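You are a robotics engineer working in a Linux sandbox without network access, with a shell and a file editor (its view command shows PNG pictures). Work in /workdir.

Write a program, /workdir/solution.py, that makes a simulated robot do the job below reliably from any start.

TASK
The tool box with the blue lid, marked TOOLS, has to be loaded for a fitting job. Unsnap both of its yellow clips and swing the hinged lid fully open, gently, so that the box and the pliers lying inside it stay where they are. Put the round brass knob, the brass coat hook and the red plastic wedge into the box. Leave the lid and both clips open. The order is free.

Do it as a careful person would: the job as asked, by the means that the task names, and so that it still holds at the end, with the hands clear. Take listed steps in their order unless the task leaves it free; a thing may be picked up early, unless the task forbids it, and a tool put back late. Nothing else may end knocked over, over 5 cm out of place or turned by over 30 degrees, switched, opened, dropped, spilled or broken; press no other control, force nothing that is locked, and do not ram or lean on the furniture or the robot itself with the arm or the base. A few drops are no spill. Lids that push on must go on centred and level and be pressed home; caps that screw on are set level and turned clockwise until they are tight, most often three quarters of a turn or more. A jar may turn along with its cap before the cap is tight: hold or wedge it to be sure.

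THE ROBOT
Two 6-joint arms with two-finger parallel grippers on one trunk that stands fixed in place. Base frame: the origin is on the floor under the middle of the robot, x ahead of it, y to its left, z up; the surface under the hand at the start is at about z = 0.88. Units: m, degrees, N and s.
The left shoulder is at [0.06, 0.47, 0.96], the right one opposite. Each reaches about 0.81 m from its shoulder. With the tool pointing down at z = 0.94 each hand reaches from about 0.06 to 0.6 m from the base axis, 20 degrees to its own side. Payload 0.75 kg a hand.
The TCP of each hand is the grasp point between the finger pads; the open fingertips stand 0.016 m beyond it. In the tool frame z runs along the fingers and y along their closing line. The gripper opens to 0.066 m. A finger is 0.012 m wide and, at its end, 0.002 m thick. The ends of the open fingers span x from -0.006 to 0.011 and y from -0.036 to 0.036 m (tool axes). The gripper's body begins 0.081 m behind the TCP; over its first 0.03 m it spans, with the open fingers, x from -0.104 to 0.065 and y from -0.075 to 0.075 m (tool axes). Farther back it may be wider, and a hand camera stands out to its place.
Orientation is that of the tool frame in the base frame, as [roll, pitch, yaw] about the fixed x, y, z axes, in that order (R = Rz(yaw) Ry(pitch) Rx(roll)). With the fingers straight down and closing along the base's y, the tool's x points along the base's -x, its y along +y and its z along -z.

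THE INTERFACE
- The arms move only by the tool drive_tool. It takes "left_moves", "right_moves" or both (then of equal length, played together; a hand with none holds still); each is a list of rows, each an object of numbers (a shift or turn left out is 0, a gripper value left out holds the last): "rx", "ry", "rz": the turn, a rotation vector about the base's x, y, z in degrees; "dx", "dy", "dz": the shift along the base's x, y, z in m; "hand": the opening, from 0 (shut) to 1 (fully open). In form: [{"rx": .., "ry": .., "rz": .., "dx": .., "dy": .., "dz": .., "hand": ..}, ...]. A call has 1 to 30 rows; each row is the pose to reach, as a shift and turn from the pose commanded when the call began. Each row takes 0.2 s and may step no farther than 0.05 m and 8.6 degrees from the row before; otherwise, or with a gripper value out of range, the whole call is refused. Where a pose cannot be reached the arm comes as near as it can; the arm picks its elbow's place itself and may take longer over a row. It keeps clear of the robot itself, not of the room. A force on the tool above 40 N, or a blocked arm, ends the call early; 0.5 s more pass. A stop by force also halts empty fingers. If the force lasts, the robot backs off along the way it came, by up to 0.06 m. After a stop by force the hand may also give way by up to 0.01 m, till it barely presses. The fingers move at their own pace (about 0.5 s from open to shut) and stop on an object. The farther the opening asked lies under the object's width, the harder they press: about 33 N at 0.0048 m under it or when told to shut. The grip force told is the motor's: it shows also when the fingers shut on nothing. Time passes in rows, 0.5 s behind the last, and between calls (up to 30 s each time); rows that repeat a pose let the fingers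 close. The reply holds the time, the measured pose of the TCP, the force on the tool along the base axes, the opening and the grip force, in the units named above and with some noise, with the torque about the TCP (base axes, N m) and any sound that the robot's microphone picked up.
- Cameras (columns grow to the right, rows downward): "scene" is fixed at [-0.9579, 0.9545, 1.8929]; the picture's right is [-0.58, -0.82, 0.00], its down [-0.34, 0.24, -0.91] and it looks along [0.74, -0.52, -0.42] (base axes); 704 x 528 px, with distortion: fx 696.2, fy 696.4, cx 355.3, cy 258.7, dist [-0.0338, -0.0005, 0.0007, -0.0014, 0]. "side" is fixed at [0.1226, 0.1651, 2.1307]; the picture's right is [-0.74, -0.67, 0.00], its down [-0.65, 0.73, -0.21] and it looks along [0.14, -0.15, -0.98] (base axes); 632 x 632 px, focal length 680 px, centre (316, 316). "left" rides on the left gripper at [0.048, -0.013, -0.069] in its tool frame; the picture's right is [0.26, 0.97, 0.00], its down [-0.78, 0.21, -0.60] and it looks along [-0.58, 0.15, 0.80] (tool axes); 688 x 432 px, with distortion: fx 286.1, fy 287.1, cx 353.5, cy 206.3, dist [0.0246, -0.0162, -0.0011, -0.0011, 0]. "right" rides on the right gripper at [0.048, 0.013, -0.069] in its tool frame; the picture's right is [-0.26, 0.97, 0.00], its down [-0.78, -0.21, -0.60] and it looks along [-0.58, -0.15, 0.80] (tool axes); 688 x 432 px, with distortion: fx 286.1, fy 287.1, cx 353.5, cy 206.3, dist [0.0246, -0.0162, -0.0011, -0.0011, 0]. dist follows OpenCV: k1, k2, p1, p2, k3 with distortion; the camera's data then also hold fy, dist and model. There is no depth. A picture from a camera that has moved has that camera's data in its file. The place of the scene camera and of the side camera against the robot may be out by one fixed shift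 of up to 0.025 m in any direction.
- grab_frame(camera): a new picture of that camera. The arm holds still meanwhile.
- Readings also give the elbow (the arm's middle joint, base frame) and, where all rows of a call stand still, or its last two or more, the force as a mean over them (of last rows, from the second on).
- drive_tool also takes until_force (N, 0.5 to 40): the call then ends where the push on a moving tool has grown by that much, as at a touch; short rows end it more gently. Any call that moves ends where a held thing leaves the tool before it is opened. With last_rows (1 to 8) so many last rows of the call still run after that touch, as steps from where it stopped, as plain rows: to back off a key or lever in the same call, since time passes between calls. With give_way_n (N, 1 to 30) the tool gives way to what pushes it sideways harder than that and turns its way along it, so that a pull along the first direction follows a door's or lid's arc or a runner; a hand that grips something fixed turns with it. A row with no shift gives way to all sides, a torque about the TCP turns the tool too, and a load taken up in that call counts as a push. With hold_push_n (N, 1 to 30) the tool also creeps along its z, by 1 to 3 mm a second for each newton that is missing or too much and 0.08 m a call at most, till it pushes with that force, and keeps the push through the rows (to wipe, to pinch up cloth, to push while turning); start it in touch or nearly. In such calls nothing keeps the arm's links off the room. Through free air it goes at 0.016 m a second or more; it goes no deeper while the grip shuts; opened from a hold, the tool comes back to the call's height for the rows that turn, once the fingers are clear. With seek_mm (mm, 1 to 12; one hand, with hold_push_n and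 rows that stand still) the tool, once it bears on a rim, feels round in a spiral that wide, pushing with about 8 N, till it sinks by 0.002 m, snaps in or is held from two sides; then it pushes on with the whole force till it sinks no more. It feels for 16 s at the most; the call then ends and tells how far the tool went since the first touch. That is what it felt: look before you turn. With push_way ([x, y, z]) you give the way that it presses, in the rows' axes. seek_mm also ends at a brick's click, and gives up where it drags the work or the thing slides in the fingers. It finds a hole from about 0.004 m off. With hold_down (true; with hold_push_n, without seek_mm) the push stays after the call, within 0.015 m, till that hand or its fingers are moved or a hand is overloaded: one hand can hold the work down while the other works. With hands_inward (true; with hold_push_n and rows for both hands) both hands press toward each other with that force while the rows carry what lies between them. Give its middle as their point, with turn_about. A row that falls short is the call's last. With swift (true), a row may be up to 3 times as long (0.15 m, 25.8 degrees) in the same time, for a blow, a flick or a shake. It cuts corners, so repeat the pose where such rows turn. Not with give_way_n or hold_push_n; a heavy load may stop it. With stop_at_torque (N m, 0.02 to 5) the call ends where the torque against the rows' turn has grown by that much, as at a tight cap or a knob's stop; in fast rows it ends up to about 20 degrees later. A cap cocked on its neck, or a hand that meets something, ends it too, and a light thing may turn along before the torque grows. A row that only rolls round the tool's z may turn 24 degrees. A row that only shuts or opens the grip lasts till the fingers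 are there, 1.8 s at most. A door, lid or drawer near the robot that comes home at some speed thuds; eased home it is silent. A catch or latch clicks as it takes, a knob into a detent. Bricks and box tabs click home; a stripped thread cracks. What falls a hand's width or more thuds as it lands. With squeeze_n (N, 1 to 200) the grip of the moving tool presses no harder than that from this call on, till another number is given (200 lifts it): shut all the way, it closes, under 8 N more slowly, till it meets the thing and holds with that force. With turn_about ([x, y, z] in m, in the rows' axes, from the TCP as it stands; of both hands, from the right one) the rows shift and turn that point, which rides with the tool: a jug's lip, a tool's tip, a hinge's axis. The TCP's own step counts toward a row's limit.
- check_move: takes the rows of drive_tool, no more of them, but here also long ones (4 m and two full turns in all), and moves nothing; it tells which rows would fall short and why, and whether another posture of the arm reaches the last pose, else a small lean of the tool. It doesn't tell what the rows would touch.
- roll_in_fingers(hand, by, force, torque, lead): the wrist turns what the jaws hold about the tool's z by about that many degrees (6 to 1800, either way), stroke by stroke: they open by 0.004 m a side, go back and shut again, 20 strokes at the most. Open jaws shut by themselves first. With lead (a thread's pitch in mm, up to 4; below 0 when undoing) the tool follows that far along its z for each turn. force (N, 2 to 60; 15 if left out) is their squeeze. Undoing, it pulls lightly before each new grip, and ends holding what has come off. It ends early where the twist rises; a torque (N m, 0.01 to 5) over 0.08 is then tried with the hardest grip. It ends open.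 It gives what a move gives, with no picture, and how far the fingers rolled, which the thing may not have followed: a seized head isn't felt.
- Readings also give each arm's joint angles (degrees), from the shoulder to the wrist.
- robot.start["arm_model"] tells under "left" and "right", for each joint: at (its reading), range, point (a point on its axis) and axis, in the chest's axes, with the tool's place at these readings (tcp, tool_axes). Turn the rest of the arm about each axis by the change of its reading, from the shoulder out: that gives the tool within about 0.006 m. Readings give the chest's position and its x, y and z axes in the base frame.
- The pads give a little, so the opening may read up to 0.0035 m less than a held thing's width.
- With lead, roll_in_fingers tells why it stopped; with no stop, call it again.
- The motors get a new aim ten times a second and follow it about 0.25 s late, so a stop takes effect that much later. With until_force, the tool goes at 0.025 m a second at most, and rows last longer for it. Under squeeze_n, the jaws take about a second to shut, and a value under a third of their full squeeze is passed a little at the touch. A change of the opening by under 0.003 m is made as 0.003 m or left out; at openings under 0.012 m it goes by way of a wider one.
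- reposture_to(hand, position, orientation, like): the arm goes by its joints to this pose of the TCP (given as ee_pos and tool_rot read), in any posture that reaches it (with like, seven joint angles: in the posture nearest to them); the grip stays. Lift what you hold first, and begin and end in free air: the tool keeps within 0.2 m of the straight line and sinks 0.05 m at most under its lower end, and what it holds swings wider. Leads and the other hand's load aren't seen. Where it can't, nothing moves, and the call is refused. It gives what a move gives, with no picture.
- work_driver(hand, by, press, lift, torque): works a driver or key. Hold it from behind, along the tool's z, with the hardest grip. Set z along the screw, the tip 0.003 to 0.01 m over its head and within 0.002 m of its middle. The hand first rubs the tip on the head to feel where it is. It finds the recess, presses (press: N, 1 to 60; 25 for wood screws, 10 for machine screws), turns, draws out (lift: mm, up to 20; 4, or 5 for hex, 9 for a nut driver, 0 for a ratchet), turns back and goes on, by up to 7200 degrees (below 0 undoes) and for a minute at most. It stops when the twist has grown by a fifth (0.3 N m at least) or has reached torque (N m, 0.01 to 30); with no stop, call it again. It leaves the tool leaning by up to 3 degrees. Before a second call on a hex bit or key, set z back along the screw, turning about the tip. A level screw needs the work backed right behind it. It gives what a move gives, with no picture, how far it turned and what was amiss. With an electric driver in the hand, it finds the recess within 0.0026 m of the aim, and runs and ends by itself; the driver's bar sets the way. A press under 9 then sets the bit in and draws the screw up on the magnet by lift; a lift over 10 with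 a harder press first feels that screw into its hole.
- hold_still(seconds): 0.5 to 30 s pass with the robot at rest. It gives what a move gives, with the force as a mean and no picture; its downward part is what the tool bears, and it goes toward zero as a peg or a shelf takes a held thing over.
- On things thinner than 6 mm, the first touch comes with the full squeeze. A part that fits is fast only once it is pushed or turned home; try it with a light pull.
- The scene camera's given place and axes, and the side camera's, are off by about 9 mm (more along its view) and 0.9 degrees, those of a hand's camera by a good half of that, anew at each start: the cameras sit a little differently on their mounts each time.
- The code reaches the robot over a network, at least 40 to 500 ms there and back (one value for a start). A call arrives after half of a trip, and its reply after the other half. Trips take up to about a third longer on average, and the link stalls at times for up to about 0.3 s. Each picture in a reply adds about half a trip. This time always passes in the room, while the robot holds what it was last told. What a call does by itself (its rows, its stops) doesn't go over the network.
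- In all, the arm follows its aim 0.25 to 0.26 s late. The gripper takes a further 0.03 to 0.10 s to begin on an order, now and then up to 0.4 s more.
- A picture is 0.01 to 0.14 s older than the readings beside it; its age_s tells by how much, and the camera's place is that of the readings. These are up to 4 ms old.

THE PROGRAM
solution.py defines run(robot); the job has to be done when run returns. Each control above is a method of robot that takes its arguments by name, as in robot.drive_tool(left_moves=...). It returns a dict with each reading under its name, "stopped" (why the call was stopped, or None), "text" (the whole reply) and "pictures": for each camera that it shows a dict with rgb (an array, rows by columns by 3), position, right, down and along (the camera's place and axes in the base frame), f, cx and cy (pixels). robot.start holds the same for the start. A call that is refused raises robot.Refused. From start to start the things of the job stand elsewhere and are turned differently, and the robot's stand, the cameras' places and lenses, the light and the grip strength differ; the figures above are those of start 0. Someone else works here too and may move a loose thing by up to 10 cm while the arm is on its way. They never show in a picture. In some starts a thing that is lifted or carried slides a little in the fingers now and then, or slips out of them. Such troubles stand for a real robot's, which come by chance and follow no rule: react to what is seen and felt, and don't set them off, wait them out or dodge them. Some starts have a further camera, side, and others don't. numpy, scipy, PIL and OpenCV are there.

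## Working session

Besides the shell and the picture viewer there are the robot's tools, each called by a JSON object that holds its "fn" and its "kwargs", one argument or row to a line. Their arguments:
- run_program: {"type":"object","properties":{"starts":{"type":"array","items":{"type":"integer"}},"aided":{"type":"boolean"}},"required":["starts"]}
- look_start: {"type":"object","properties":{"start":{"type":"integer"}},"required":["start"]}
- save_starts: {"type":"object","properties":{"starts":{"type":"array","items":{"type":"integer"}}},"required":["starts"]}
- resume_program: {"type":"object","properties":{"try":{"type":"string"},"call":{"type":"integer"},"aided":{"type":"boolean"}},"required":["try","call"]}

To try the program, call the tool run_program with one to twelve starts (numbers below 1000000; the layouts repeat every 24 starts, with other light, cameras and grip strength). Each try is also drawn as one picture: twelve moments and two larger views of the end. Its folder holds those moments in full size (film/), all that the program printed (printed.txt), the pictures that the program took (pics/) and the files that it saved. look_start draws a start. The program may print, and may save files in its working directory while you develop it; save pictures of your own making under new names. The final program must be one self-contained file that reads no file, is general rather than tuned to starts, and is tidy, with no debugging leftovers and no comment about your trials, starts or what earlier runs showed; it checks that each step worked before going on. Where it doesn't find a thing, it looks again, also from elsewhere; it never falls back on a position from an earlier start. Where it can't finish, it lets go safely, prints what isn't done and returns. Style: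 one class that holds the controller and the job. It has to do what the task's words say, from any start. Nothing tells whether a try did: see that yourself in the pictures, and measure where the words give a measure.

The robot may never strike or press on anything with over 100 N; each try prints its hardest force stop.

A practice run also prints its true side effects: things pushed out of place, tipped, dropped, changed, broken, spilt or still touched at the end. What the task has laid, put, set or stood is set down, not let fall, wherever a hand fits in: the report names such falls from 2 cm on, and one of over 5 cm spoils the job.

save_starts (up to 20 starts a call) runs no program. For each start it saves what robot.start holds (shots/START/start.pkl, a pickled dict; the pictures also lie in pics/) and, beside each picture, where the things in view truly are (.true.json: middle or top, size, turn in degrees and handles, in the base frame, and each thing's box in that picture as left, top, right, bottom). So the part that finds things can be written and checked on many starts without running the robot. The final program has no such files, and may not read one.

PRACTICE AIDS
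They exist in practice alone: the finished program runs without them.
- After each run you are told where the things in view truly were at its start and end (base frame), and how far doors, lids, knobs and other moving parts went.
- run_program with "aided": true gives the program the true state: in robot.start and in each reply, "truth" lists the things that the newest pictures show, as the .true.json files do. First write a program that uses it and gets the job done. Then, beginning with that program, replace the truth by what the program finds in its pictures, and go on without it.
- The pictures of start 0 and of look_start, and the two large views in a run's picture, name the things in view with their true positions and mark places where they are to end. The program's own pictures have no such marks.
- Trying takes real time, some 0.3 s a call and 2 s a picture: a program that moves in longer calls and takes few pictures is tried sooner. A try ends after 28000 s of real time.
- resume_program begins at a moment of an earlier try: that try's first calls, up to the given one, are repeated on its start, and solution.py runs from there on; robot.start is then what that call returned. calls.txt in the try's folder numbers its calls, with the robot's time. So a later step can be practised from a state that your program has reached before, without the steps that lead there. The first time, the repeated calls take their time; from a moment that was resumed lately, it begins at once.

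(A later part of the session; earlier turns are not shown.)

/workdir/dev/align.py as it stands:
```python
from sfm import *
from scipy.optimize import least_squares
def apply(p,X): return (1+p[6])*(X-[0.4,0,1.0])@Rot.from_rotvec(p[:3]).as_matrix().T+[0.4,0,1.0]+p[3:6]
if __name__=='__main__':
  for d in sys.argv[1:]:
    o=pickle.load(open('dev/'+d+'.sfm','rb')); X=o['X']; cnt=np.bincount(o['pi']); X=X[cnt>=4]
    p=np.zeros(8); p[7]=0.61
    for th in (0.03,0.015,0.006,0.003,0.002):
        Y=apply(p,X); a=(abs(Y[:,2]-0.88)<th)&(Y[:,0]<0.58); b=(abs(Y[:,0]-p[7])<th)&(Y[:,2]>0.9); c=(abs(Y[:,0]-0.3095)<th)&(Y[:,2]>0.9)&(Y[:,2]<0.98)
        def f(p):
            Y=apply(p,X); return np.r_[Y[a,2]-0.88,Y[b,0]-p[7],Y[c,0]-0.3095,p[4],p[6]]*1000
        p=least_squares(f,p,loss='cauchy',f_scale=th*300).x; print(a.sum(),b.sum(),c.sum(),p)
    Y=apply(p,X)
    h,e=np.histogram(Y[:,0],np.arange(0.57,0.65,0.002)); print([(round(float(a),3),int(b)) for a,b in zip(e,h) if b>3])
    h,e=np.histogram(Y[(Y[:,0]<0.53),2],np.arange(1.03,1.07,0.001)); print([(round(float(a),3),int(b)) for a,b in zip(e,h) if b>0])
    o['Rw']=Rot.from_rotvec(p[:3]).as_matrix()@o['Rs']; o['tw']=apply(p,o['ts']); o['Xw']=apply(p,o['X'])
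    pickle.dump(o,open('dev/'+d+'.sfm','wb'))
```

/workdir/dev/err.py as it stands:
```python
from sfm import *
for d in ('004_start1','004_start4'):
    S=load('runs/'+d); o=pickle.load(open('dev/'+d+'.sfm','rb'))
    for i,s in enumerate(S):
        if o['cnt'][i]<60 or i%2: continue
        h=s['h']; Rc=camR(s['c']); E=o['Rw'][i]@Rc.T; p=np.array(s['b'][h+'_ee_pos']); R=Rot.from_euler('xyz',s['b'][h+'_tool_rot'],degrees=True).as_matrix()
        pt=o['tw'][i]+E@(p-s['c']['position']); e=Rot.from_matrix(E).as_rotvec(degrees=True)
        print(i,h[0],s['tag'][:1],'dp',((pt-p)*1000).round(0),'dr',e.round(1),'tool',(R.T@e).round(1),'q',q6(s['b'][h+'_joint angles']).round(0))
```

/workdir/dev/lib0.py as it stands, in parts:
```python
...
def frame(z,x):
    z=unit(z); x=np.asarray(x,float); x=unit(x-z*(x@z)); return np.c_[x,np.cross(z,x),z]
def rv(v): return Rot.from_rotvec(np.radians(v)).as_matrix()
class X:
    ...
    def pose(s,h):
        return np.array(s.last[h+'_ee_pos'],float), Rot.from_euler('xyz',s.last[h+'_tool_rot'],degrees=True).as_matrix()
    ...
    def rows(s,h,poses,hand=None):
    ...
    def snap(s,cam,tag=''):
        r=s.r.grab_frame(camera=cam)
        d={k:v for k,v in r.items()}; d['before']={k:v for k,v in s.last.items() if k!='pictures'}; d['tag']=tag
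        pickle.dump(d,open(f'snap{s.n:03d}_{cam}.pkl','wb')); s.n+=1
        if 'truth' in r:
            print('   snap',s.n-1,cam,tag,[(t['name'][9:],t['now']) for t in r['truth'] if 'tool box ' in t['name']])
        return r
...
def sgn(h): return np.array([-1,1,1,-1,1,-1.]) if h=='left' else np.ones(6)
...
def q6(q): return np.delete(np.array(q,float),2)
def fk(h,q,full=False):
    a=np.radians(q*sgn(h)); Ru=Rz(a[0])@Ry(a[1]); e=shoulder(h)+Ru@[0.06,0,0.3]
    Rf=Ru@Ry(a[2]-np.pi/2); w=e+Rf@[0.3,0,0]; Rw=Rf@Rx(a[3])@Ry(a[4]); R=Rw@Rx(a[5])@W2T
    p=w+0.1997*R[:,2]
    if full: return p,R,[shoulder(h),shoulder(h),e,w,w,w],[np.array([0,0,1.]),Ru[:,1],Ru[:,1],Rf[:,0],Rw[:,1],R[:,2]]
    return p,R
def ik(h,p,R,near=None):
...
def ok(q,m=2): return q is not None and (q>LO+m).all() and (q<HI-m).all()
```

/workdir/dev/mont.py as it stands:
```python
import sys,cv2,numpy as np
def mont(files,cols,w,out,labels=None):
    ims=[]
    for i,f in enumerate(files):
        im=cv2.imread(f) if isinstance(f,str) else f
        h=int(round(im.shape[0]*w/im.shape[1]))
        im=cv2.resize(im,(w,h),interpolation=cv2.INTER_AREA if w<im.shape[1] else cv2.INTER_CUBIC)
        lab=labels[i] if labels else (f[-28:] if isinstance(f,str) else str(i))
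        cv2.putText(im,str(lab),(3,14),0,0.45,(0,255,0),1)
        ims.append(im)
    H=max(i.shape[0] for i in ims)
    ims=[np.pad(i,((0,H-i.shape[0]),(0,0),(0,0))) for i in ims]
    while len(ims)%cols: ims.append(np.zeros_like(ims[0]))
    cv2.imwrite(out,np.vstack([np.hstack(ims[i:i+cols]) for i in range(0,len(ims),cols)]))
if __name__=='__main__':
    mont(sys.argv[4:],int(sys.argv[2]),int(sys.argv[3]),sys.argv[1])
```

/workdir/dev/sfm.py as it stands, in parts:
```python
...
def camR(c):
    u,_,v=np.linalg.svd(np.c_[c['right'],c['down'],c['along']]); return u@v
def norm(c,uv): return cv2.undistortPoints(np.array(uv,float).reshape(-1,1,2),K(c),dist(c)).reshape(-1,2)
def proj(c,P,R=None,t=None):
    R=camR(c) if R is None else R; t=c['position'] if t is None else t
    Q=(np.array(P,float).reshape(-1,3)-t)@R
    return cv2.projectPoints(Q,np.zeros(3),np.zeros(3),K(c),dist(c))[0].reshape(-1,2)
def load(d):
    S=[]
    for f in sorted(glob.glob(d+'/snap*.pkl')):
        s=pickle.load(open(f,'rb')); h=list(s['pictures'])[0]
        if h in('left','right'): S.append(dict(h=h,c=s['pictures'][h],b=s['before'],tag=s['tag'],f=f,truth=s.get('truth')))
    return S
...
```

View /workdir/dev/m1.png

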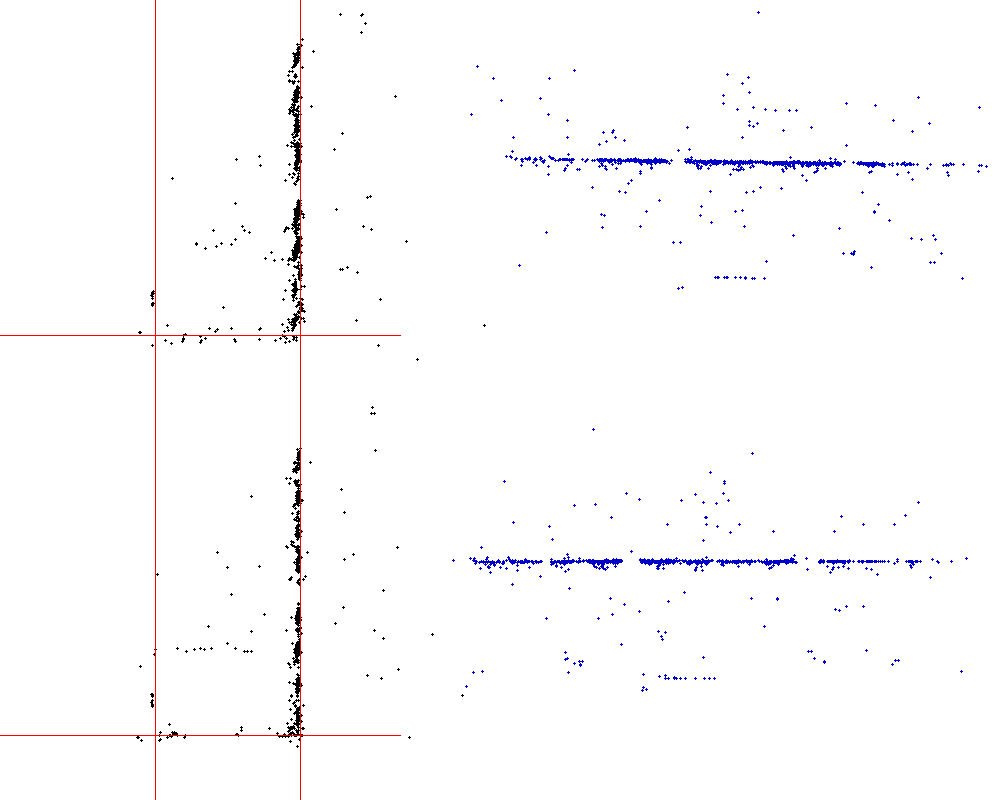

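```bash
cd /workdir && sed -i 's/p\[4\],p\[6\]\]\*1000/p[4],p[6]]*1000/; s/p=np.zeros(8); p\[7\]=0.61/p=np.zeros(8); p[7]=0.6/; s/def apply(p,X): return (1+p\[6\])/def apply(p,X): return (1+0*p[6])/; s/(0.03,0.015,0.006,0.003,0.002)/(0.015,0.01,0.006,0.003,0.002)/; s/loss=.cauchy.,/loss="soft_l1",x_scale=0.01,/' dev/align.py && python3 dev/align.py 004_start1 004_start4 | cut -c1-200 | sed -n '5,7p;12,14p'; python3 dev/err.py | awk 'NR%2==0'; cat > dev/ortho.py <<'E'
from sfm import *
def ortho(c,R,t,O,U,V,nu,nv):
    u,v=np.meshgrid(np.arange(nu),np.arange(nv)); P=np.array(O)+u[...,None]*np.array(U)+v[...,None]*np.array(V)
    Q=(P.reshape(-1,3)-t)@R; bad=(Q[:,2]<0.02)|(np.hypot(Q[:,0],Q[:,1])>1.6*Q[:,2])
    uv=proj(c,P,R,t); uv[bad]=-99
    return cv2.remap(c['rgb'],uv.reshape(nv,nu,2).astype('float32'),None,cv2.INTER_CUBIC)
E
python3 - <<'E'
import sys; sys.path.insert(0,'dev')
from ortho import *
from mont import mont
S=load('runs/004_start4')
mont([s['c']['rgb'][...,::-1].copy() for s in S[1:54:2]][:25],5,330,'dev/m1.png',list(range(1,54,2)))
E
```

```text
19 758 21 [-0.0344  0.0065  0.0142  0.0039 -0.     -0.0029  0.      0.5998]
[(0.572, 4), (0.576, 5), (0.578, 4), (0.58, 7), (0.582, 11), (0.584, 4), (0.588, 9), (0.59, 8), (0.592, 23), (0.594, 33), (0.596, 67), (0.598, 460), (0.6, 299), (0.602, 55), (0.604, 19)]
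[(1.055, 3), (1.056, 1), (1.057, 1), (1.058, 2), (1.06, 1)]
16 769 13 [ 0.003  -0.0014 -0.0008  0.0049  0.      0.0006  0.      0.6005]
[(0.58, 5), (0.582, 4), (0.584, 12), (0.586, 8), (0.588, 11), (0.59, 4), (0.592, 15), (0.594, 27), (0.596, 44), (0.598, 202), (0.6, 569), (0.602, 93), (0.604, 25), (0.606, 9), (0.61, 4)]
[(1.042, 1), (1.046, 1), (1.047, 1), (1.048, 1), (1.049, 1), (1.051, 1), (1.052, 2), (1.054, 4), (1.065, 1)]
4 l  dp [ 5.  5. -6.] dr [-4.   0.3  1.3] tool [ 2.   1.8 -3.3] q [ 41. -22. 107. -28.  74.  74.]
8 l  dp [-4. -2. -6.] dr [-3.6  1.   1.6] tool [ 3.2 -1.5 -2. ] q [ 54.   0.  72.  -2. 102.  13.]
12 l a dp [ 1. -3. -1.] dr [-4.1  1.7  1. ] tool [ 2.4 -1.3 -3.7] q [ 58.  -4.  82. -20.  64.  15.]
16 l  dp [ 1. -0. -7.] dr [-3.2  1.   0.8] tool [ 3.1  0.5 -1.4] q [ 63.  13.  50. -13. 115.  45.]
20 l  dp [-1.  4. -9.] dr [-1.3  3.8  1. ] tool [-0.9  2.8 -3. ] q [108. -26. 128. -59.  77. 126.]
24 l a dp [  4.  11. -10.] dr [-1.6  3.3  1.9] tool [-1.2  3.5 -1.9] q [106.   9. 118. -63.  94. 128.]
28 r h dp [ 5. -1. -2.] dr [-1.9  2.   1.3] tool [ 1.9  2.  -1.3] q [  0. -19.  91.  -0. 109.   0.]
32 r  dp [ 5.  3. -2.] dr [-2.9  0.3  1.4] tool [ 1.7  2.3 -1.4] q [ 39.   8.  65.  -1. 105. -10.]
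36 r  dp [9. 2. 5.] dr [-2.9 -1.7  0.3] tool [ 2.1 -0.6 -2.5] q [ 82.  -4.  90. -43.  76.  62.]
40 r a dp [ 8. -0. -1.] dr [-3.  -0.3  0.6] tool [ 2.5 -0.3 -1.6] q [ 56.  20.  41. -13. 100.  54.]
44 r  dp [10. -1. -0.] dr [-3.4 -0.8  0.3] tool [ 2.   0.5 -2.8] q [ 55. -40. 109. -20.  62.  44.]
48 r  dp [10.  4.  9.] dr [-2.2 -2.5  0.5] tool [ 1.5 -1.9 -2.3] q [ 98. -18. 130. -61.  83.  89.]
52 r a dp [ 8.  4. 10.] dr [-1.1 -3.2  0.1] tool [ 0.6 -2.  -2.6] q [112. -27. 136. -75.  72. 110.]
0 l h dp [ 4. 10. -2.] dr [ 3.1 -0.2  1.7] tool [-3.1 -0.2 -1.7] q [  0. -19.  91.  -0. 109.   0.]
4 l  dp [3. 3. 5.] dr [ 0.9 -1.8  0.9] tool [-1.  -1.9  0.3] q [ 49. -27. 100. -20.  70.  52.]
8 l  dp [ 4. -1.  5.] dr [ 0.1 -2.8  1.6] tool [-2.5 -1.9 -0.8] q [ 72. -24.  92. -25.  93.  29.]
12 l a dp [ 7.  7. -2.] dr [ 2.5 -1.5  1.4] tool [-2.1 -1.9 -1.4] q [ 34. -15.  93.   1. 104.  43.]
16 l  dp [ 2. -2.  3.] dr [-0.3 -3.1  1. ] tool [-0.8 -3.  -1.1] q [ 84.   5.  73. -24.  99.  67.]
20 l  dp [-4. -8.  3.] dr [-2.3 -1.7 -2.2] tool [ 2.8 -1.7 -1.5] q [115. -12. 142. -56.  98. 134.]
24 l a dp [-9. -6.  5.] dr [-1.5 -1.9 -1.8] tool [ 1.7 -2.5 -0.1] q [105. -23. 134. -78.  76. 105.]
30 r  dp [13.  4. -1.] dr [ 0.7  1.9 -0.5] tool [-0.4  1.5  1.4] q [ 68.  33.  25. -30.  84.  43.]
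34 r a dp [12.  4. -2.] dr [ 0.5  2.1 -1. ] tool [-0.2  1.9  1.4] q [ 84.  27.  48. -44.  86.  56.]
40 r a dp [11.  2.  0.] dr [ 0.8  2.2 -0.9] tool [0.1 1.6 2. ] q [ 72. -19.  96. -35.  64.  65.]
46 r a dp [11. -1. -0.] dr [ 0.4  1.9 -1.9] tool [0.6 2.2 1.5] q [ 96.   4. 106. -62.  80.  87.]
50 r  dp [11. -3.  1.] dr [ 0.1  2.4 -1.3] tool [1.5 1.8 1.4] q [108. -51. 150. -75.  80. 112.]
54 r  dp [11.  6. -0.] dr [ 0.4  2.2 -1.9] tool [0.5 1.7 2.3] q [ 94.  12. 101. -68.  53.  83.]
```

View /workdir/dev/m1.png

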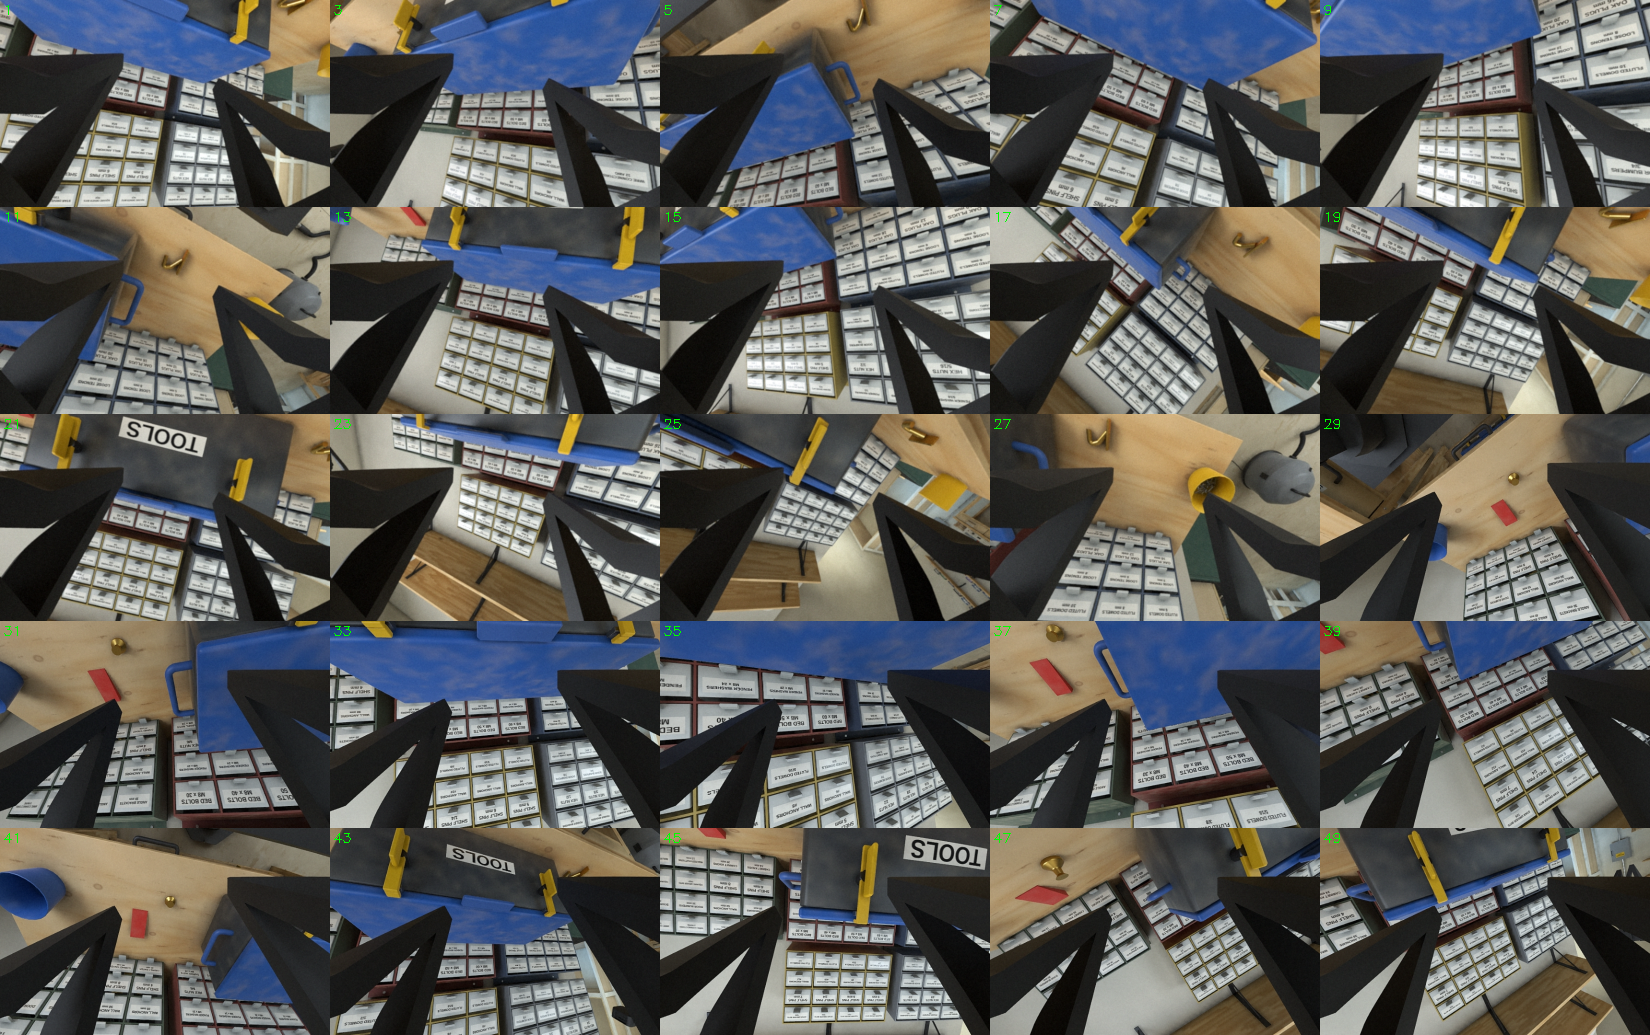

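```bash
cd /workdir && cat > dev/errfit.py <<'E'
from sfm import *
from scipy.optimize import least_squares
def meas(s):
    h=s['h']; return np.array(s['b'][h+'_ee_pos']),Rot.from_euler('xyz',s['b'][h+'_tool_rot'],degrees=True).as_matrix()
def grav(h,q):
    p,R,P,A=fk(h,q,True); ms=[(0.8,(P[0]+P[2])/2,1),(0.7,(P[2]+P[3])/2,2),(0.9,P[3]+0.08*R[:,2]-0.01*R[:,0],5)]
    return np.array([sum(np.cross(c-P[j],[0,0,-9.8*m])@A[j] for m,c,k in ms if k>=j) for j in range(6)])
def model(s,x,prev):
    h=s['h']; q=q6(s['b'][h+'_joint angles']); p,R,P,A=fk(h,q,True)
    Rc=camR(s['c']); t=s['c']['position'].copy()
    t=t+R@x[6:9]/1000; Rc=R@rv(x[9:12])@R.T@Rc
    g=grav(h,q); a=np.radians(q*sgn(h))
    d=x[:6]+x[12:18]*g+x[18:24]*np.tanh((q-prev)*sgn(h)/1.0)+x[24:30]*np.sin(a)+x[30:36]*np.cos(a)+x[36:42]*np.tanh(g/0.05)
    for j in range(5,-1,-1):
        E=rv(A[j]*d[j]); t=P[j]+E@(t-P[j]); Rc=E@Rc
    return t,Rc
if __name__=='__main__':
 for d in ('004_start1','004_start4'):
    S=load('runs/'+d); o=pickle.load(open('dev/'+d+'.sfm','rb'))
    prev=[];last=None
    for i,s in enumerate(S):
        q=q6(s['b'][s['h']+'_joint angles'])
        prev.append(prev[-1] if s['tag']=='again' else (last if last is not None and i!=28 else q)); last=q
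    I=[i for i in range(len(S)) if o['cnt'][i]>=70]
    for name,use in (('offs',[]),('offs+sag',[2]),('offs+sag+lash',[2,3]),('offs+sag+sincos',[2,4,5]),('offs+sag+glash',[2,6])):
        act=np.zeros(42,bool); act[:12]=1
        for u in use: act[6*u:6*u+6]=1
        n=act.sum()
        def f(v,rep=False):
            r=[]
            for i in I:
                x=np.zeros(42); x[act]=v[:n] if S[i]['h']=='left' else v[n:2*n]
                t,R=model(S[i],x,prev[i]); G=rv(v[-7:-4]); tw=(1+v[-1]/100)*G@(o['tw'][i]-[0.4,0,1])+[0.4,0,1]+v[-4:-1]/1000
                r.append(np.r_[(t-tw)*1000,Rot.from_matrix(R@(G@o['Rw'][i]).T).as_rotvec(degrees=True)*5])
            if rep: return np.array(r)
            return np.r_[np.ravel(r),v[:-7]*0.3,v[-7:]*[2,2,2,.5,.05,.5,.2]]
        v=least_squares(f,np.zeros(2*n+7),loss='soft_l1',max_nfev=12).x; r=f(v,True)
        print(d,name,'rms mm',r[:,:3].std(0).round(1),'deg',(r[:,3:].std(0)/5).round(2),'gauge',v[-7:].round(1))
        if name in('offs','offs+sag'): print(v[:n].round(1),'\n',v[n:2*n].round(1))
E
time OMP_NUM_THREADS=1 timeout 550 python3 dev/errfit.py
```

```text
004_start1 offs rms mm [0.9 0.9 1.3] deg [0.06 0.1  0.06] gauge [ 0.2  0.1 -0.5 -1.9 -6.   0.3 -0.4]
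[ 0.5 -0.4  0.4 -2.9 -1.9 -1.1 -2.7 -0.1  5.2 -0.1 -0.1 -0.5] 
 [ 0.1  0.1  0.1 -1.8  1.7 -0.1 -4.9  0.2  2.2  0.   0.1 -1.3]
004_start1 offs+sag rms mm [0.4 0.6 0.6] deg [0.06 0.08 0.06] gauge [  0.1   0.   -0.7  -0.7 -10.8   0.5  -0.9]
[ 0.4 -0.4 -0.1 -3.  -2.  -1.6 -4.5 -2.1  9.7 -0.1 -0.1  0.1 -0.   0.   0.1 -0.3 -0.   0.1] 
 [-0.   0.   0.7 -1.8  1.6 -0.8 -5.6 -1.   2.5  0.1  0.  -0.5 -0.  -0.  -0.1 -0.  -0.   0.1]
004_start1 offs+sag+lash rms mm [1.2 1.5 1.6] deg [0.12 0.11 0.1 ] gauge [ 0.3 -0.1 -0.4 -1.4 -2.8  0.4  0.1]
004_start1 offs+sag+sincos rms mm [0.4 0.5 0.5] deg [0.05 0.08 0.06] gauge [  0.1   0.   -0.7  -1.4 -10.3   0.8  -1.1]
004_start1 offs+sag+glash rms mm [0.9 1.2 1.2] deg [0.09 0.1  0.08] gauge [ 0.2 -0.  -0.5 -1.5 -4.7  0.5 -0.2]
004_start4 offs rms mm [0.4 0.5 0.6] deg [0.07 0.07 0.07] gauge [ 0.3  0.2  0.1  0.2  0.8  0.8 -0.8]
[-0.8  0.2  0.4  2.9 -0.9 -1.5 -3.3 -0.9 -2.4 -0.5  0.3 -0.1] 
 [ -0.3   0.1  -0.4   1.8   0.    0.2 -11.3  -2.3  10.6   0.4   0.5   0.8]
004_start4 offs+sag rms mm [0.4 0.5 0.6] deg [0.06 0.06 0.06] gauge [ 0.2  0.2  0.1  0.2  0.1  1.2 -0.9]
[-0.8  0.3  0.7  2.9 -0.9 -1.6 -2.9 -1.1 -2.  -0.5  0.3 -0.   0.  -0.  -0.1 -0.2 -0.1 -0.2] 
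 [ -0.3   0.   -0.1   1.6   0.1   0.7 -11.6  -2.4  10.8   0.3   0.4   0.3   0.    0.   -0.1   0.4   0.3   0.1]
004_start4 offs+sag+lash rms mm [1.2 2.2 2.3] deg [0.11 0.11 0.15] gauge [ 0.3 -0.2 -0.5 -1.8 -1.8  0.1 -0.4]
004_start4 offs+sag+sincos rms mm [0.3 0.5 0.5] deg [0.05 0.06 0.06] gauge [ 0.2  0.2  0.   0.8  0.   0.8 -0.7]
004_start4 offs+sag+glash rms mm [0.4 0.5 0.5] deg [0.05 0.06 0.06] gauge [ 0.3  0.3  0.1  0.4  0.8  0.5 -0.8]
real	2m7.114s
user	2m7.015s
sys	0m0.080s
```

```bash
cd /workdir && cat > dev/geo1.py <<'E'
from ortho import *
from errfit import model
from mont import mont
S=load('runs/004_start4'); o=pickle.load(open('dev/004_start4.sfm','rb'))
G=rv([0.3,0.2,0.1]); tw=0.992*(o['tw']-[0.4,0,1])@G.T+[0.4,0,1]+np.array([0.2,0.8,0.8])/1000; Rw=G@o['Rw']
b=np.array([0.41,0.073,0.0])
def grid(im,u0,du,v0,dv,st):
    im=np.ascontiguousarray((255*(im/255.)**0.7).astype('uint8')[...,::-1])
    for k in range(-600,1300,st):
        u=(k/1000-u0)/du; v=(k/1000-v0)/dv
        if 0<=u<im.shape[1]: cv2.line(im,(round(u),0),(round(u),8),(0,255,0),1); cv2.putText(im,str(k),(round(u)-12,30),0,0.35,(0,255,0),1)
        if 0<=v<im.shape[0]: cv2.line(im,(0,round(v)),(8,round(v)),(0,255,0),1); cv2.putText(im,str(k),(10,round(v)+4),0,0.35,(0,255,0),1)
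    return im
def view(i,kind,val,u0,v0,res,nu,nv,st=20):
    if kind=='x': im=ortho(S[i]['c'],Rw[i],tw[i],b+[val,u0,v0],[0,-res,0],[0,0,-res],nu,nv); return grid(im,u0,-res,v0,-res,st)
    if kind=='z': im=ortho(S[i]['c'],Rw[i],tw[i],b+[v0,u0,val],[0,-res,0],[-res,0,0],nu,nv); return grid(im,u0,-res,v0,-res,st)
    if kind=='y': im=ortho(S[i]['c'],Rw[i],tw[i],b+[u0,val,v0],[res,0,0],[0,0,-res],nu,nv); return grid(im,u0,res,v0,-res,st)
if __name__=='__main__':
    a=np.hstack([view(21,'x',-0.1,0.22,1.08,0.0005,880,400),view(21,'y',-0.118,-0.16,1.07,0.0003,400,400,10)])
    c=np.hstack([view(13,'z',1.056,0.22,0.05,0.0005,880,400),view(21,'y',0.118,-0.16,1.07,0.0003,400,400,10)])
    d=np.hstack([view(43,'z',1.056,0.22,0.05,0.0005,880,400),view(45,'x',-0.118,-0.06,1.07,0.0003,400,400,10)])
    cv2.imwrite('dev/m1.png',np.vstack([a,c,d]))
    print(tw[[21,13,43,45]]-b)
E
python3 dev/geo1.py
```

```text
[[-0.3092  0.0363  1.0634]
 [-0.3037  0.0222  1.1582]
 [-0.2829 -0.0615  1.1644]
 [-0.2819 -0.178   1.0492]]
```

View /workdir/dev/m1.png

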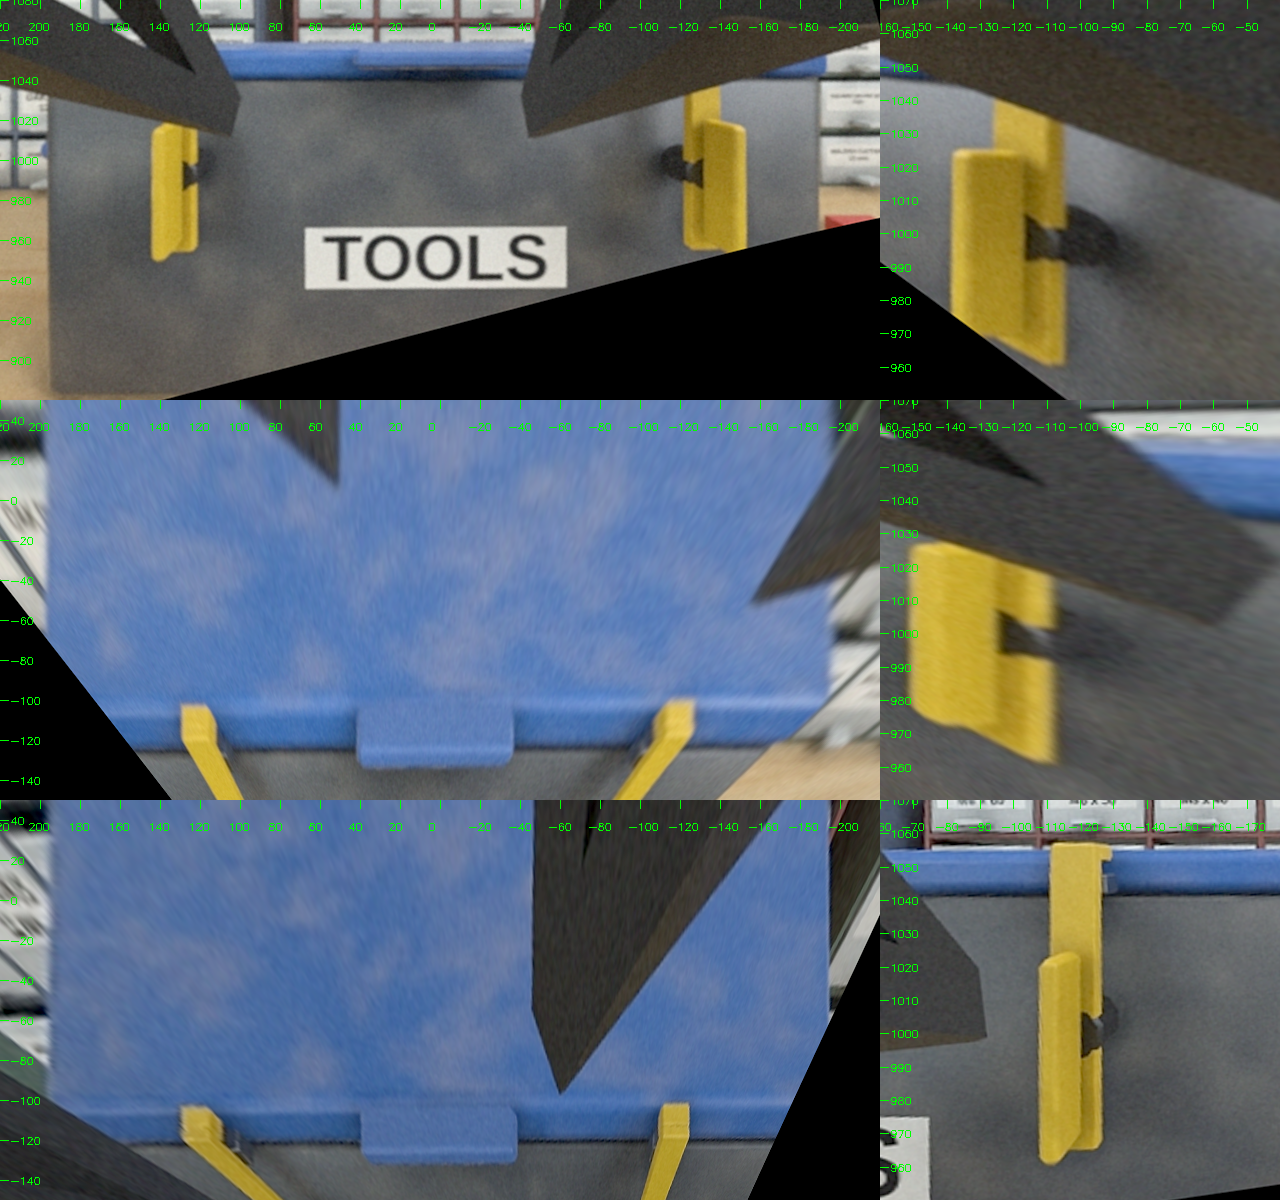

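```bash
cd /workdir && cat > dev/lib1.py <<'E'
class Y(X):
    def __init__(s,robot,off):
        X.__init__(s,robot); s.off={h:np.array(off[h])*sgn(h) for h in off}; s.cmd={h:s.pose(h) for h in off}; s.trace=[]
    def qm(s,h): return ik(h,*s.pose(h))
    def true(s,h): return fk(h,s.qm(h)+s.off[h])
    def qof(s,h,p,R):
        q=ik(h,p,R); assert ok(q,0),(p,q); return q-s.off[h]
    def send(s,h,qs,hand=None,tag='',**kw):
        for k in range(0,len(qs),30):
            p0,R0=s.cmd[h]; rows=[]
            for q in qs[k:k+30]:
                p,R=fk(h,q); r=Rot.from_matrix(R@R0.T).as_rotvec(degrees=True)
                rows.append({k:float(v) for k,v in zip(('dx','dy','dz','rx','ry','rz'),np.r_[p-p0,r])})
                if hand is not None: rows[-1]['hand']=hand
            s.last=s.r.drive_tool(**{h+'_moves':rows},**kw); s.cmd[h]=(p,R)
            if s.last['stopped']: print('STOP',s.last['stopped']); s.cmd[h]=s.pose(h); break
        l=s.last; qc=ik(h,*s.cmd[h]); s.trace.append((h,qc,s.qm(h),tag)); pickle.dump(s.trace,open('trace.pkl','wb'))
        extra=[x for x in l['text'].split('\n') if not x.startswith(('left','right','chest','time'))]
        print(tag,h[0],'p',s.true(h)[0],'dq',(s.qm(h)-qc).round(1),'F',l[h+'_force'],'T',l[h+'_torque'],'w',l[h+'_width'],extra,[t['now'] for t in l.get('truth',[]) if 'tool box ' in t['name']])
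    def dense(s,h,qs,step,ang):
        out=[]; a=ik(h,*s.cmd[h])
        for b in qs:
            n=1
            while True:
                P=[fk(h,a+(b-a)*i/n) for i in range(n+1)]
                if all(np.linalg.norm(u[0]-v[0])<=step and np.degrees(Rot.from_matrix(u[1]@v[1].T).magnitude())<=ang for u,v in zip(P,P[1:])): break
                n+=1
            out+=[a+(b-a)*i/n for i in range(1,n+1)]; a=b
        return out
    def jgo(s,h,p,R,hand=None,fix=0,step=0.035,ang=7,tag='go',**kw):
        q=s.qof(h,p,R); s.send(h,s.dense(h,[q],step,ang),hand,tag,**kw)
        for i in range(fix): s.send(h,[ik(h,*s.cmd[h])+q-s.qm(h)],hand,'fix')
    def path(s,h,poses,hand=None,step=0.02,ang=6,tag='path',**kw):
        d=ik(h,*s.cmd[h])-s.qm(h) if kw.pop('keep',True) else 0
        s.send(h,s.dense(h,[s.qof(h,p,R)+d for p,R in poses],step,ang),hand,tag,**kw)
    def grip(s,h,v,**kw): s.send(h,[ik(h,*s.cmd[h])],v,'grip',**kw)
E
cat dev/lib0.py dev/lib1.py > solution.py; cat >> solution.py <<'E'
def run(robot):
    x=Y(robot,dict(left=[-0.8,0.2,0.4,2.9,-0.9,-1.5],right=[-0.3,0.1,-0.4,1.8,0,0.2])); b=np.array([0.41,0.073,0])
    for h,sg in (('left',1),('right',-1)):
        home=x.true(h)
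        F=frame([1,0,0],[0,0,1]); c=b+[-0.138,0.12*sg,1.0]
        x.jgo(h,[0.17,0.3*sg,1.15],frame([1,-0.3*sg,-1],[0,sg,0.3]))
        x.jgo(h,c+[-0.08,0,0.03],F,fix=1); x.snap(h)
        x.jgo(h,c+[-0.04,0,0],F,hand=0.5,fix=2); x.snap(h)
        x.path(h,[(c,F)],step=0.01); x.path(h,[(c,F)]); x.snap(h)
        x.grip(h,0)
        for a in range(0,100,10):
            x.path(h,[(c,rv([-sg*(a+10),0,0])@F)],keep=False,tag='turn%d'%(a+10)); x.snap(h)
        x.grip(h,0.5); x.snap(h); R=x.true(h)[1]
        x.path(h,[(c+[-0.07,0,0],R)],keep=False); x.snap(h); x.snap('scene')
        x.jgo(h,[0.17,0.3*sg,1.15],frame([1,-0.3*sg,-1],[0,sg,0.3]),hand=1)
        x.jgo(h,*home)
E
python3 - <<'E'
import sys; sys.path.insert(0,'dev')
from lib0 import *
for h,sg in (('left',1),('right',-1)):
    print(ik(h,[0.17,0.3*sg,1.15],frame([1,-0.3*sg,-1],[0,sg,0.3])), ik(h,[0.17,0.3*sg,1.15],frame([1,-0.3*sg,-1],[0,-sg,0.3])))
    for a in (0,90): print(ik(h,np.array([0.41,0.073,0])+[-0.138,0.12*sg,1.0],rv([-sg*a,0,0])@frame([1,0,0],[0,0,1])))
E
```

```text
[102.3446 -42.9838 119.9292 -46.3794  95.902  -13.5107] [ 102.3446  -42.9838  119.9292  -46.3794   95.902  -168.9941]
[ 87.4575   9.0908 136.2457 -92.0917  88.5543 -34.6371]
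[ 87.4575   9.0908 136.2457 -92.0917  88.5543  55.3629]
[102.3446 -42.9838 119.9292 -46.3794  95.902  -13.5107] [ 102.3446  -42.9838  119.9292  -46.3794   95.902  -168.9941]
[ 88.3344  28.4054 102.2213 -91.0847  88.736  -49.3613]
[ 88.3344  28.4054 102.2213 -91.0847  88.736   40.6387]
```

{"fn": "run_program", "kwargs": {
  "starts": [4],
  "aided": true
}}

```text
start 4: the program ran to its end; ended at 70 s after 78 calls; force stops 0; side effects: none; picture: runs/005_start4/film.png
truly, at the start (base frame, m): tool box left latch middle [0.291, 0.193, 1.006], turned to 0.0 degrees (shut 0.0, open 90.0); tool box right latch middle [0.291, -0.047, 1.006], turned to 0.0 degrees (shut 0.0, open 90.0); tool box lid middle [0.408, 0.073, 1.048], turned to -0.0 degrees (shut 0.0, open 100.0); cabinet knob middle [0.358, -0.26, 0.892], turned 35.0 degrees; tool box middle [0.41, 0.073, 0.96], turned -90.0 degrees; coat hook middle [0.331, 0.36, 0.887], turned -178.0 degrees; levelling wedge middle [0.443, -0.337, 0.887], turned 179.0 degrees; parts cup middle [0.37, -0.56, 0.92], turned -90.0 degrees; screw cup middle [0.37, 0.633, 0.92], turned -90.0 degrees; large angle bracket middle [0.635, -0.365, 1.102], turned 9.0 degrees; large angle bracket middle [0.633, -0.401, 1.102], turned -172.0 degrees; small wire connector drawer middle [0.667, 0.478, 1.202], slid to 0.0 (shut 0.0, open 0.111); small metric fluted dowel drawer middle [0.667, 0.478, 1.1], slid to 0.0 (shut 0.0, open 0.111); small metric wire connector drawer middle [0.667, -0.478, 1.1], slid to 0.0 (shut 0.0, open 0.111); medium wire connector drawer middle [0.667, 0.382, 1.202], slid to 0.0 (shut 0.0, open 0.111); medium metric fluted dowel drawer middle [0.667, 0.382, 1.1], slid to -0.0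 (shut 0.0, open 0.111)
truly, at the end (base frame, m): tool box left latch middle [0.29, 0.196, 1.0], turned to 90.0 degrees (shut 0.0, open 90.0); tool box right latch middle [0.292, -0.056, 1.0], turned to 90.0 degrees (shut 0.0, open 90.0); tool box lid middle [0.408, 0.071, 1.048], turned to -0.0 degrees (shut 0.0, open 100.0); cabinet knob middle [0.358, -0.26, 0.892], turned 35.0 degrees; tool box middle [0.41, 0.071, 0.96], turned -90.0 degrees; coat hook middle [0.331, 0.36, 0.887], turned -178.0 degrees; levelling wedge middle [0.443, -0.337, 0.887], turned 179.0 degrees; parts cup middle [0.37, -0.56, 0.92], turned -90.0 degrees; screw cup middle [0.37, 0.633, 0.92], turned -90.0 degrees; large angle bracket middle [0.635, -0.365, 1.102], turned 9.0 degrees; large angle bracket middle [0.633, -0.401, 1.102], turned -172.0 degrees; small wire connector drawer middle [0.667, 0.478, 1.202], slid to 0.0 (shut 0.0, open 0.111); small metric fluted dowel drawer middle [0.667, 0.478, 1.1], slid to 0.0 (shut 0.0, open 0.111); small metric wire connector drawer middle [0.667, -0.478, 1.1], slid to 0.0 (shut 0.0, open 0.111); medium wire connector drawer middle [0.667, 0.382, 1.202], slid to 0.0 (shut 0.0, open 0.111); medium metric fluted dowel drawer middle [0.667, 0.382, 1.1], slid to -0.0 (shut 0.0, open 0.111)
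truly, parts that move: tool box left latch turns from 0 (shut) to 90 (open) degrees: 0 at the start, 0 to 90 on the way, 90 at the end; tool box right latch turns from 0 (shut) to 90 (open) degrees: 0 at the start, 0 to 90 on the way, 90 at the end; tool box lid turns from 0 (shut) to 100 (open) degrees: -0 at the start, -0 to -0 on the way, -0 at the end; small wire connector drawer slides from 0 (shut) to 111 (open) mm: 0 at the start, 0 to 0 on the way, 0 at the end; small metric fluted dowel drawer slides from 0 (shut) to 111 (open) mm: 0 at the start, 0 to 0 on the way, 0 at the end; small metric wire connector drawer slides from 0 (shut) to 111 (open) mm: 0 at the start, 0 to 0 on the way, 0 at the end; medium wire connector drawer slides from 0 (shut) to 111 (open) mm: 0 at the start, 0 to 0 on the way, 0 at the end; medium metric fluted dowel drawer slides from 0 (shut) to 111 (open) mm: -0 at the start, -0 to -0 on the way, -0 at the end
.8, 9.9, 3.9] T [-1.1, -0.06, -0.15] w 0.0128 [] [90.0, 0.3, -0.0]
   snap 21 right  [('left latch', 90.0), ('right latch', 0.3), ('lid', -0.0)]
turn40 r p [ 0.2721 -0.0457  0.9972] dq [-0.   0.2  0.1 -0.1 -0.5 -1.3] F [3.0, 1.1, 1.1] T [-0.12, -0.24, -0.23] w 0.0058 [] [90.0, 39.8, -0.0]
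   snap 22 right  [('left latch', 90.0), ('right latch', 39.8), ('lid', -0.0)]
turn50 r p [ 0.2721 -0.0454  0.9975] dq [-0.   0.2  0.1 -0.2 -0.5 -1.2] F [2.9, 9.8, 0.5] T [-0.12, -0.13, -0.23] w 0.0058 [] [90.0, 49.8, -0.0]
   snap 23 right  [('left latch', 90.0), ('right latch', 49.9), ('lid', -0.0)]
turn60 r p [ 0.2721 -0.0451  0.9978] dq [-0.   0.2  0.1 -0.3 -0.6 -1. ] F [2.5, 9.2, 2.3] T [-0.09, 0.01, -0.15] w 0.0058 [] [90.0, 59.8, -0.0]
   snap 24 right  [('left latch', 90.0), ('right latch', 59.8), ('lid', -0.0)]
turn70 r p [ 0.2723 -0.0451  0.9983] dq [-0.1  0.1  0.2 -0.6 -0.6 -0.8] F [2.8, 8.1, 2.9] T [-0.14, 0.17, 0.05] w 0.0058 [] [90.0, 69.8, -0.0]
   snap 25 right  [('left latch', 90.0), ('right latch', 69.9), ('lid', -0.0)]
turn80 r p [ 0.2724 -0.045   0.9987] dq [-0.1  0.1  0.3 -0.7 -0.6 -0.9] F [2.0, 8.4, 2.8] T [-0.13, 0.31, 0.0] w 0.0058 [] [90.0, 79.7, -0.0]
   snap 26 right  [('left latch', 90.0), ('right latch', 79.8), ('lid', -0.0)]
turn90 r p [ 0.2723 -0.0448  0.999 ] dq [-0.   0.1  0.3 -0.8 -0.5 -0.9] F [3.0, 6.9, 4.0] T [-0.15, 0.28, 0.02] w 0.0058 [] [90.0, 89.7, -0.0]
   snap 27 right  [('left latch', 90.0), ('right latch', 89.8), ('lid', -0.0)]
turn100 r p [ 0.2722 -0.0445  0.9994] dq [-0.   0.1  0.2 -0.9 -0.5 -3. ] F [2.5, 6.9, 4.9] T [-0.66, 0.14, 0.0] w 0.0073 [] [90.0, 90.0, -0.0]
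   snap 28 right  [('left latch', 90.0), ('right latch', 90.0), ('lid', -0.0)]
grip r p [ 0.2721 -0.0445  0.9994] dq [-0.   0.2  0.2 -1.  -0.4 -2.9] F [1.6, -0.9, 0.2] T [-0.06, 0.06, 0.14] w 0.0332 [] [90.0, 90.0, -0.0]
   snap 29 right  [('left latch', 90.0), ('right latch', 90.0), ('lid', -0.0)]
path r p [ 0.2022 -0.0464  0.9983] dq [ 0.  -0.2  0.5 -0.3 -0.7 -0.1] F [1.3, 2.5, 2.1] T [0.02, 0.19, 0.38] w 0.0332 [] [90.0, 90.0, -0.0]
   snap 30 right  [('left latch', 90.0), ('right latch', 90.0), ('lid', -0.0)]
   snap 31 scene  [('left latch', 90.0), ('right latch', 90.0), ('lid', -0.0)]
go r p [ 0.1683 -0.2956  1.1514] dq [ 0.2  0.7 -0.6  0.1 -0.3 -0.1] F [-2.2, 6.4, 6.6] T [0.3, -0.06, 0.24] w 0.066 [] [90.0, 90.0, -0.0]
go r p [ 0.2986 -0.4643  1.1587] dq [ 0.6 -0.5  0.6 -0.3 -0.1 -0. ] F [-8.6, 0.0, -11.7] T [-0.1, -0.17, 0.0] w 0.066 [] [90.0, 90.0, -0.0]
```

```bash
cd /workdir; R=$(ls -d runs/*_start4 | tail -1); grep -v snap $R/printed.txt | head -24 | cut -c1-220
```

```text
go l p [0.1684 0.2986 1.1502] dq [-0.1  0.7 -0.7  0.6  0.4 -0.2] F [-1.6, -8.2, 8.5] T [0.25, 0.13, 0.19] w 0.066 [] [0.0, 0.0, -0.0]
go l p [0.1924 0.1933 1.0327] dq [-0.1 -1.1 -0.5  0.8 -0.5 -1. ] F [1.3, -2.3, 5.3] T [-0.03, 0.21, -0.01] w 0.066 [] [0.0, 0.0, -0.0]
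fix l p [0.1916 0.1931 1.0291] dq [-0.  -1.1 -0.4  0.9 -0.7 -1.5] F [0.9, -2.5, 5.5] T [0.01, 0.36, -0.08] w 0.066 [] [0.0, 0.0, -0.0]
go l p [0.229  0.1919 1.0034] dq [ 0.6 -1.  -0.5  0.9 -0.3 -1.4] F [-1.7, -1.4, 6.4] T [0.06, -0.12, 0.28] w 0.033 [] [0.0, 0.0, -0.0]
fix l p [0.2326 0.1933 0.9989] dq [ 0.5 -1.2 -0.3  0.9 -0.8 -1.2] F [-1.6, -2.7, 5.7] T [0.03, 0.24, -0.02] w 0.033 [] [0.0, 0.0, -0.0]
fix l p [0.2333 0.1936 0.9988] dq [ 0.2 -1.  -0.2  0.7 -0.8 -1.1] F [0.7, 0.2, 5.8] T [-0.07, 0.38, -0.05] w 0.033 [] [0.0, 0.0, -0.0]
path l p [0.2704 0.1934 0.9989] dq [ 0.5 -0.5 -0.3  1.1 -0.2 -0.9] F [-2.0, -1.3, 3.2] T [-0.05, -0.16, 0.27] w 0.033 [] [0.0, 0.0, -0.0]
path l p [0.2728 0.1926 0.9971] dq [ 0.4 -0.1 -0.3  1.1 -0.5 -1.1] F [-1.2, -5.5, -1.5] T [-0.04, -0.15, 0.31] w 0.033 [] [0.0, 0.0, -0.0]
grip l p [0.2732 0.1929 0.9966] dq [ 0.3 -0.1 -0.2  1.1 -0.7 -0.6] F [-3.8, -6.4, 0.2] T [-0.17, -0.08, 0.48] w 0.0058 [] [-0.0, 0.0, -0.0]
turn10 l p [0.273  0.1927 0.9967] dq [-0.2  0.4  0.  -0.  -0.5 -1.6] F [4.3, -5.2, -0.2] T [0.13, -0.37, 0.36] w 0.0058 [] [7.2, 0.0, -0.0]
turn20 l p [0.2729 0.1925 0.9968] dq [-0.2  0.3  0.   0.  -0.5 -1.7] F [5.7, -6.9, 1.4] T [0.1, -0.26, 0.25] w 0.0058 [] [17.2, 0.0, -0.0]
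turn30 l p [0.2729 0.1921 0.9969] dq [-0.2  0.3  0.  -0.1 -0.6 -1.6] F [4.5, -9.4, -0.4] T [0.14, -0.35, 0.37] w 0.0058 [] [27.4, 0.0, -0.0]
turn40 l p [0.2729 0.1919 0.9971] dq [-0.2  0.3  0.  -0.2 -0.6 -1.6] F [4.4, -12.0, 0.3] T [0.17, -0.36, 0.52] w 0.0058 [] [37.5, 0.0, -0.0]
turn50 l p [0.2729 0.1916 0.9974] dq [-0.2  0.2  0.1 -0.3 -0.6 -1.7] F [5.1, -11.3, 0.9] T [0.12, -0.36, 0.43] w 0.0058 [] [47.4, 0.0, -0.0]
turn60 l p [0.2727 0.1916 0.9977] dq [-0.1  0.2  0.1 -0.4 -0.6 -1.3] F [4.8, -10.3, -0.9] T [0.11, 0.11, 0.29] w 0.0058 [] [57.8, 0.0, -0.0]
turn70 l p [0.2727 0.1915 0.998 ] dq [-0.1  0.2  0.1 -0.4 -0.5 -1.5] F [4.5, -10.1, -0.2] T [0.1, 0.07, 0.31] w 0.0058 [] [67.6, 0.0, -0.0]
turn80 l p [0.2727 0.1914 0.9983] dq [-0.2  0.1  0.2 -0.6 -0.6 -1.4] F [5.0, -9.3, -0.2] T [0.08, 0.38, 0.2] w 0.0058 [] [77.8, 0.0, -0.0]
turn90 l p [0.2727 0.1913 0.9986] dq [-0.2  0.2  0.2 -0.7 -0.5 -1.3] F [4.7, -8.5, -0.4] T [0.12, 0.31, 0.21] w 0.0058 [] [87.8, -0.0, -0.0]
turn100 l p [0.2727 0.1914 0.9991] dq [-0.2  0.1  0.2 -0.7 -0.4 -3. ] F [4.7, -11.0, 1.5] T [0.57, 0.28, 0.01] w 0.007 [] [90.0, -0.0, -0.0]
grip l p [0.2719 0.1928 0.9977] dq [ 0.   0.1  0.3 -0.3 -0.4 -0.8] F [2.4, -6.6, -1.6] T [0.05, -0.09, -0.15] w 0.033 [] [90.0, 0.0, -0.0]
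path l p [0.2034 0.1948 0.9992] dq [-0.1 -0.3  0.7 -0.4 -0.4 -0.5] F [3.2, 8.6, -0.3] T [-0.05, 0.21, -0.25] w 0.033 [] [90.0, 0.0, -0.0]
go l p [0.1698 0.298  1.1457] dq [ 0.1  0.8  0.6 -0.2 -0.  -0.2] F [1.6, -2.3, -7.7] T [0.01, -0.11, 0.12] w 0.066 [] [90.0, 0.0, -0.0]
go l p [0.3009 0.4754 1.155 ] dq [ 0.4 -0.8  0.7 -0.3 -0.4 -0.2] F [-9.7, -0.3, -11.7] T [0.08, -0.21, 0.0] w 0.066 [] [90.0, 0.0, -0.0]
go r p [ 0.1684 -0.2993  1.1505] dq [-0.   0.4 -0.6  0.6  0.4 -0.2] F [-2.2, 7.0, 8.4] T [-0.31, 0.1, -0.27] w 0.066 [] [90.0, 0.0, -0.0]
```

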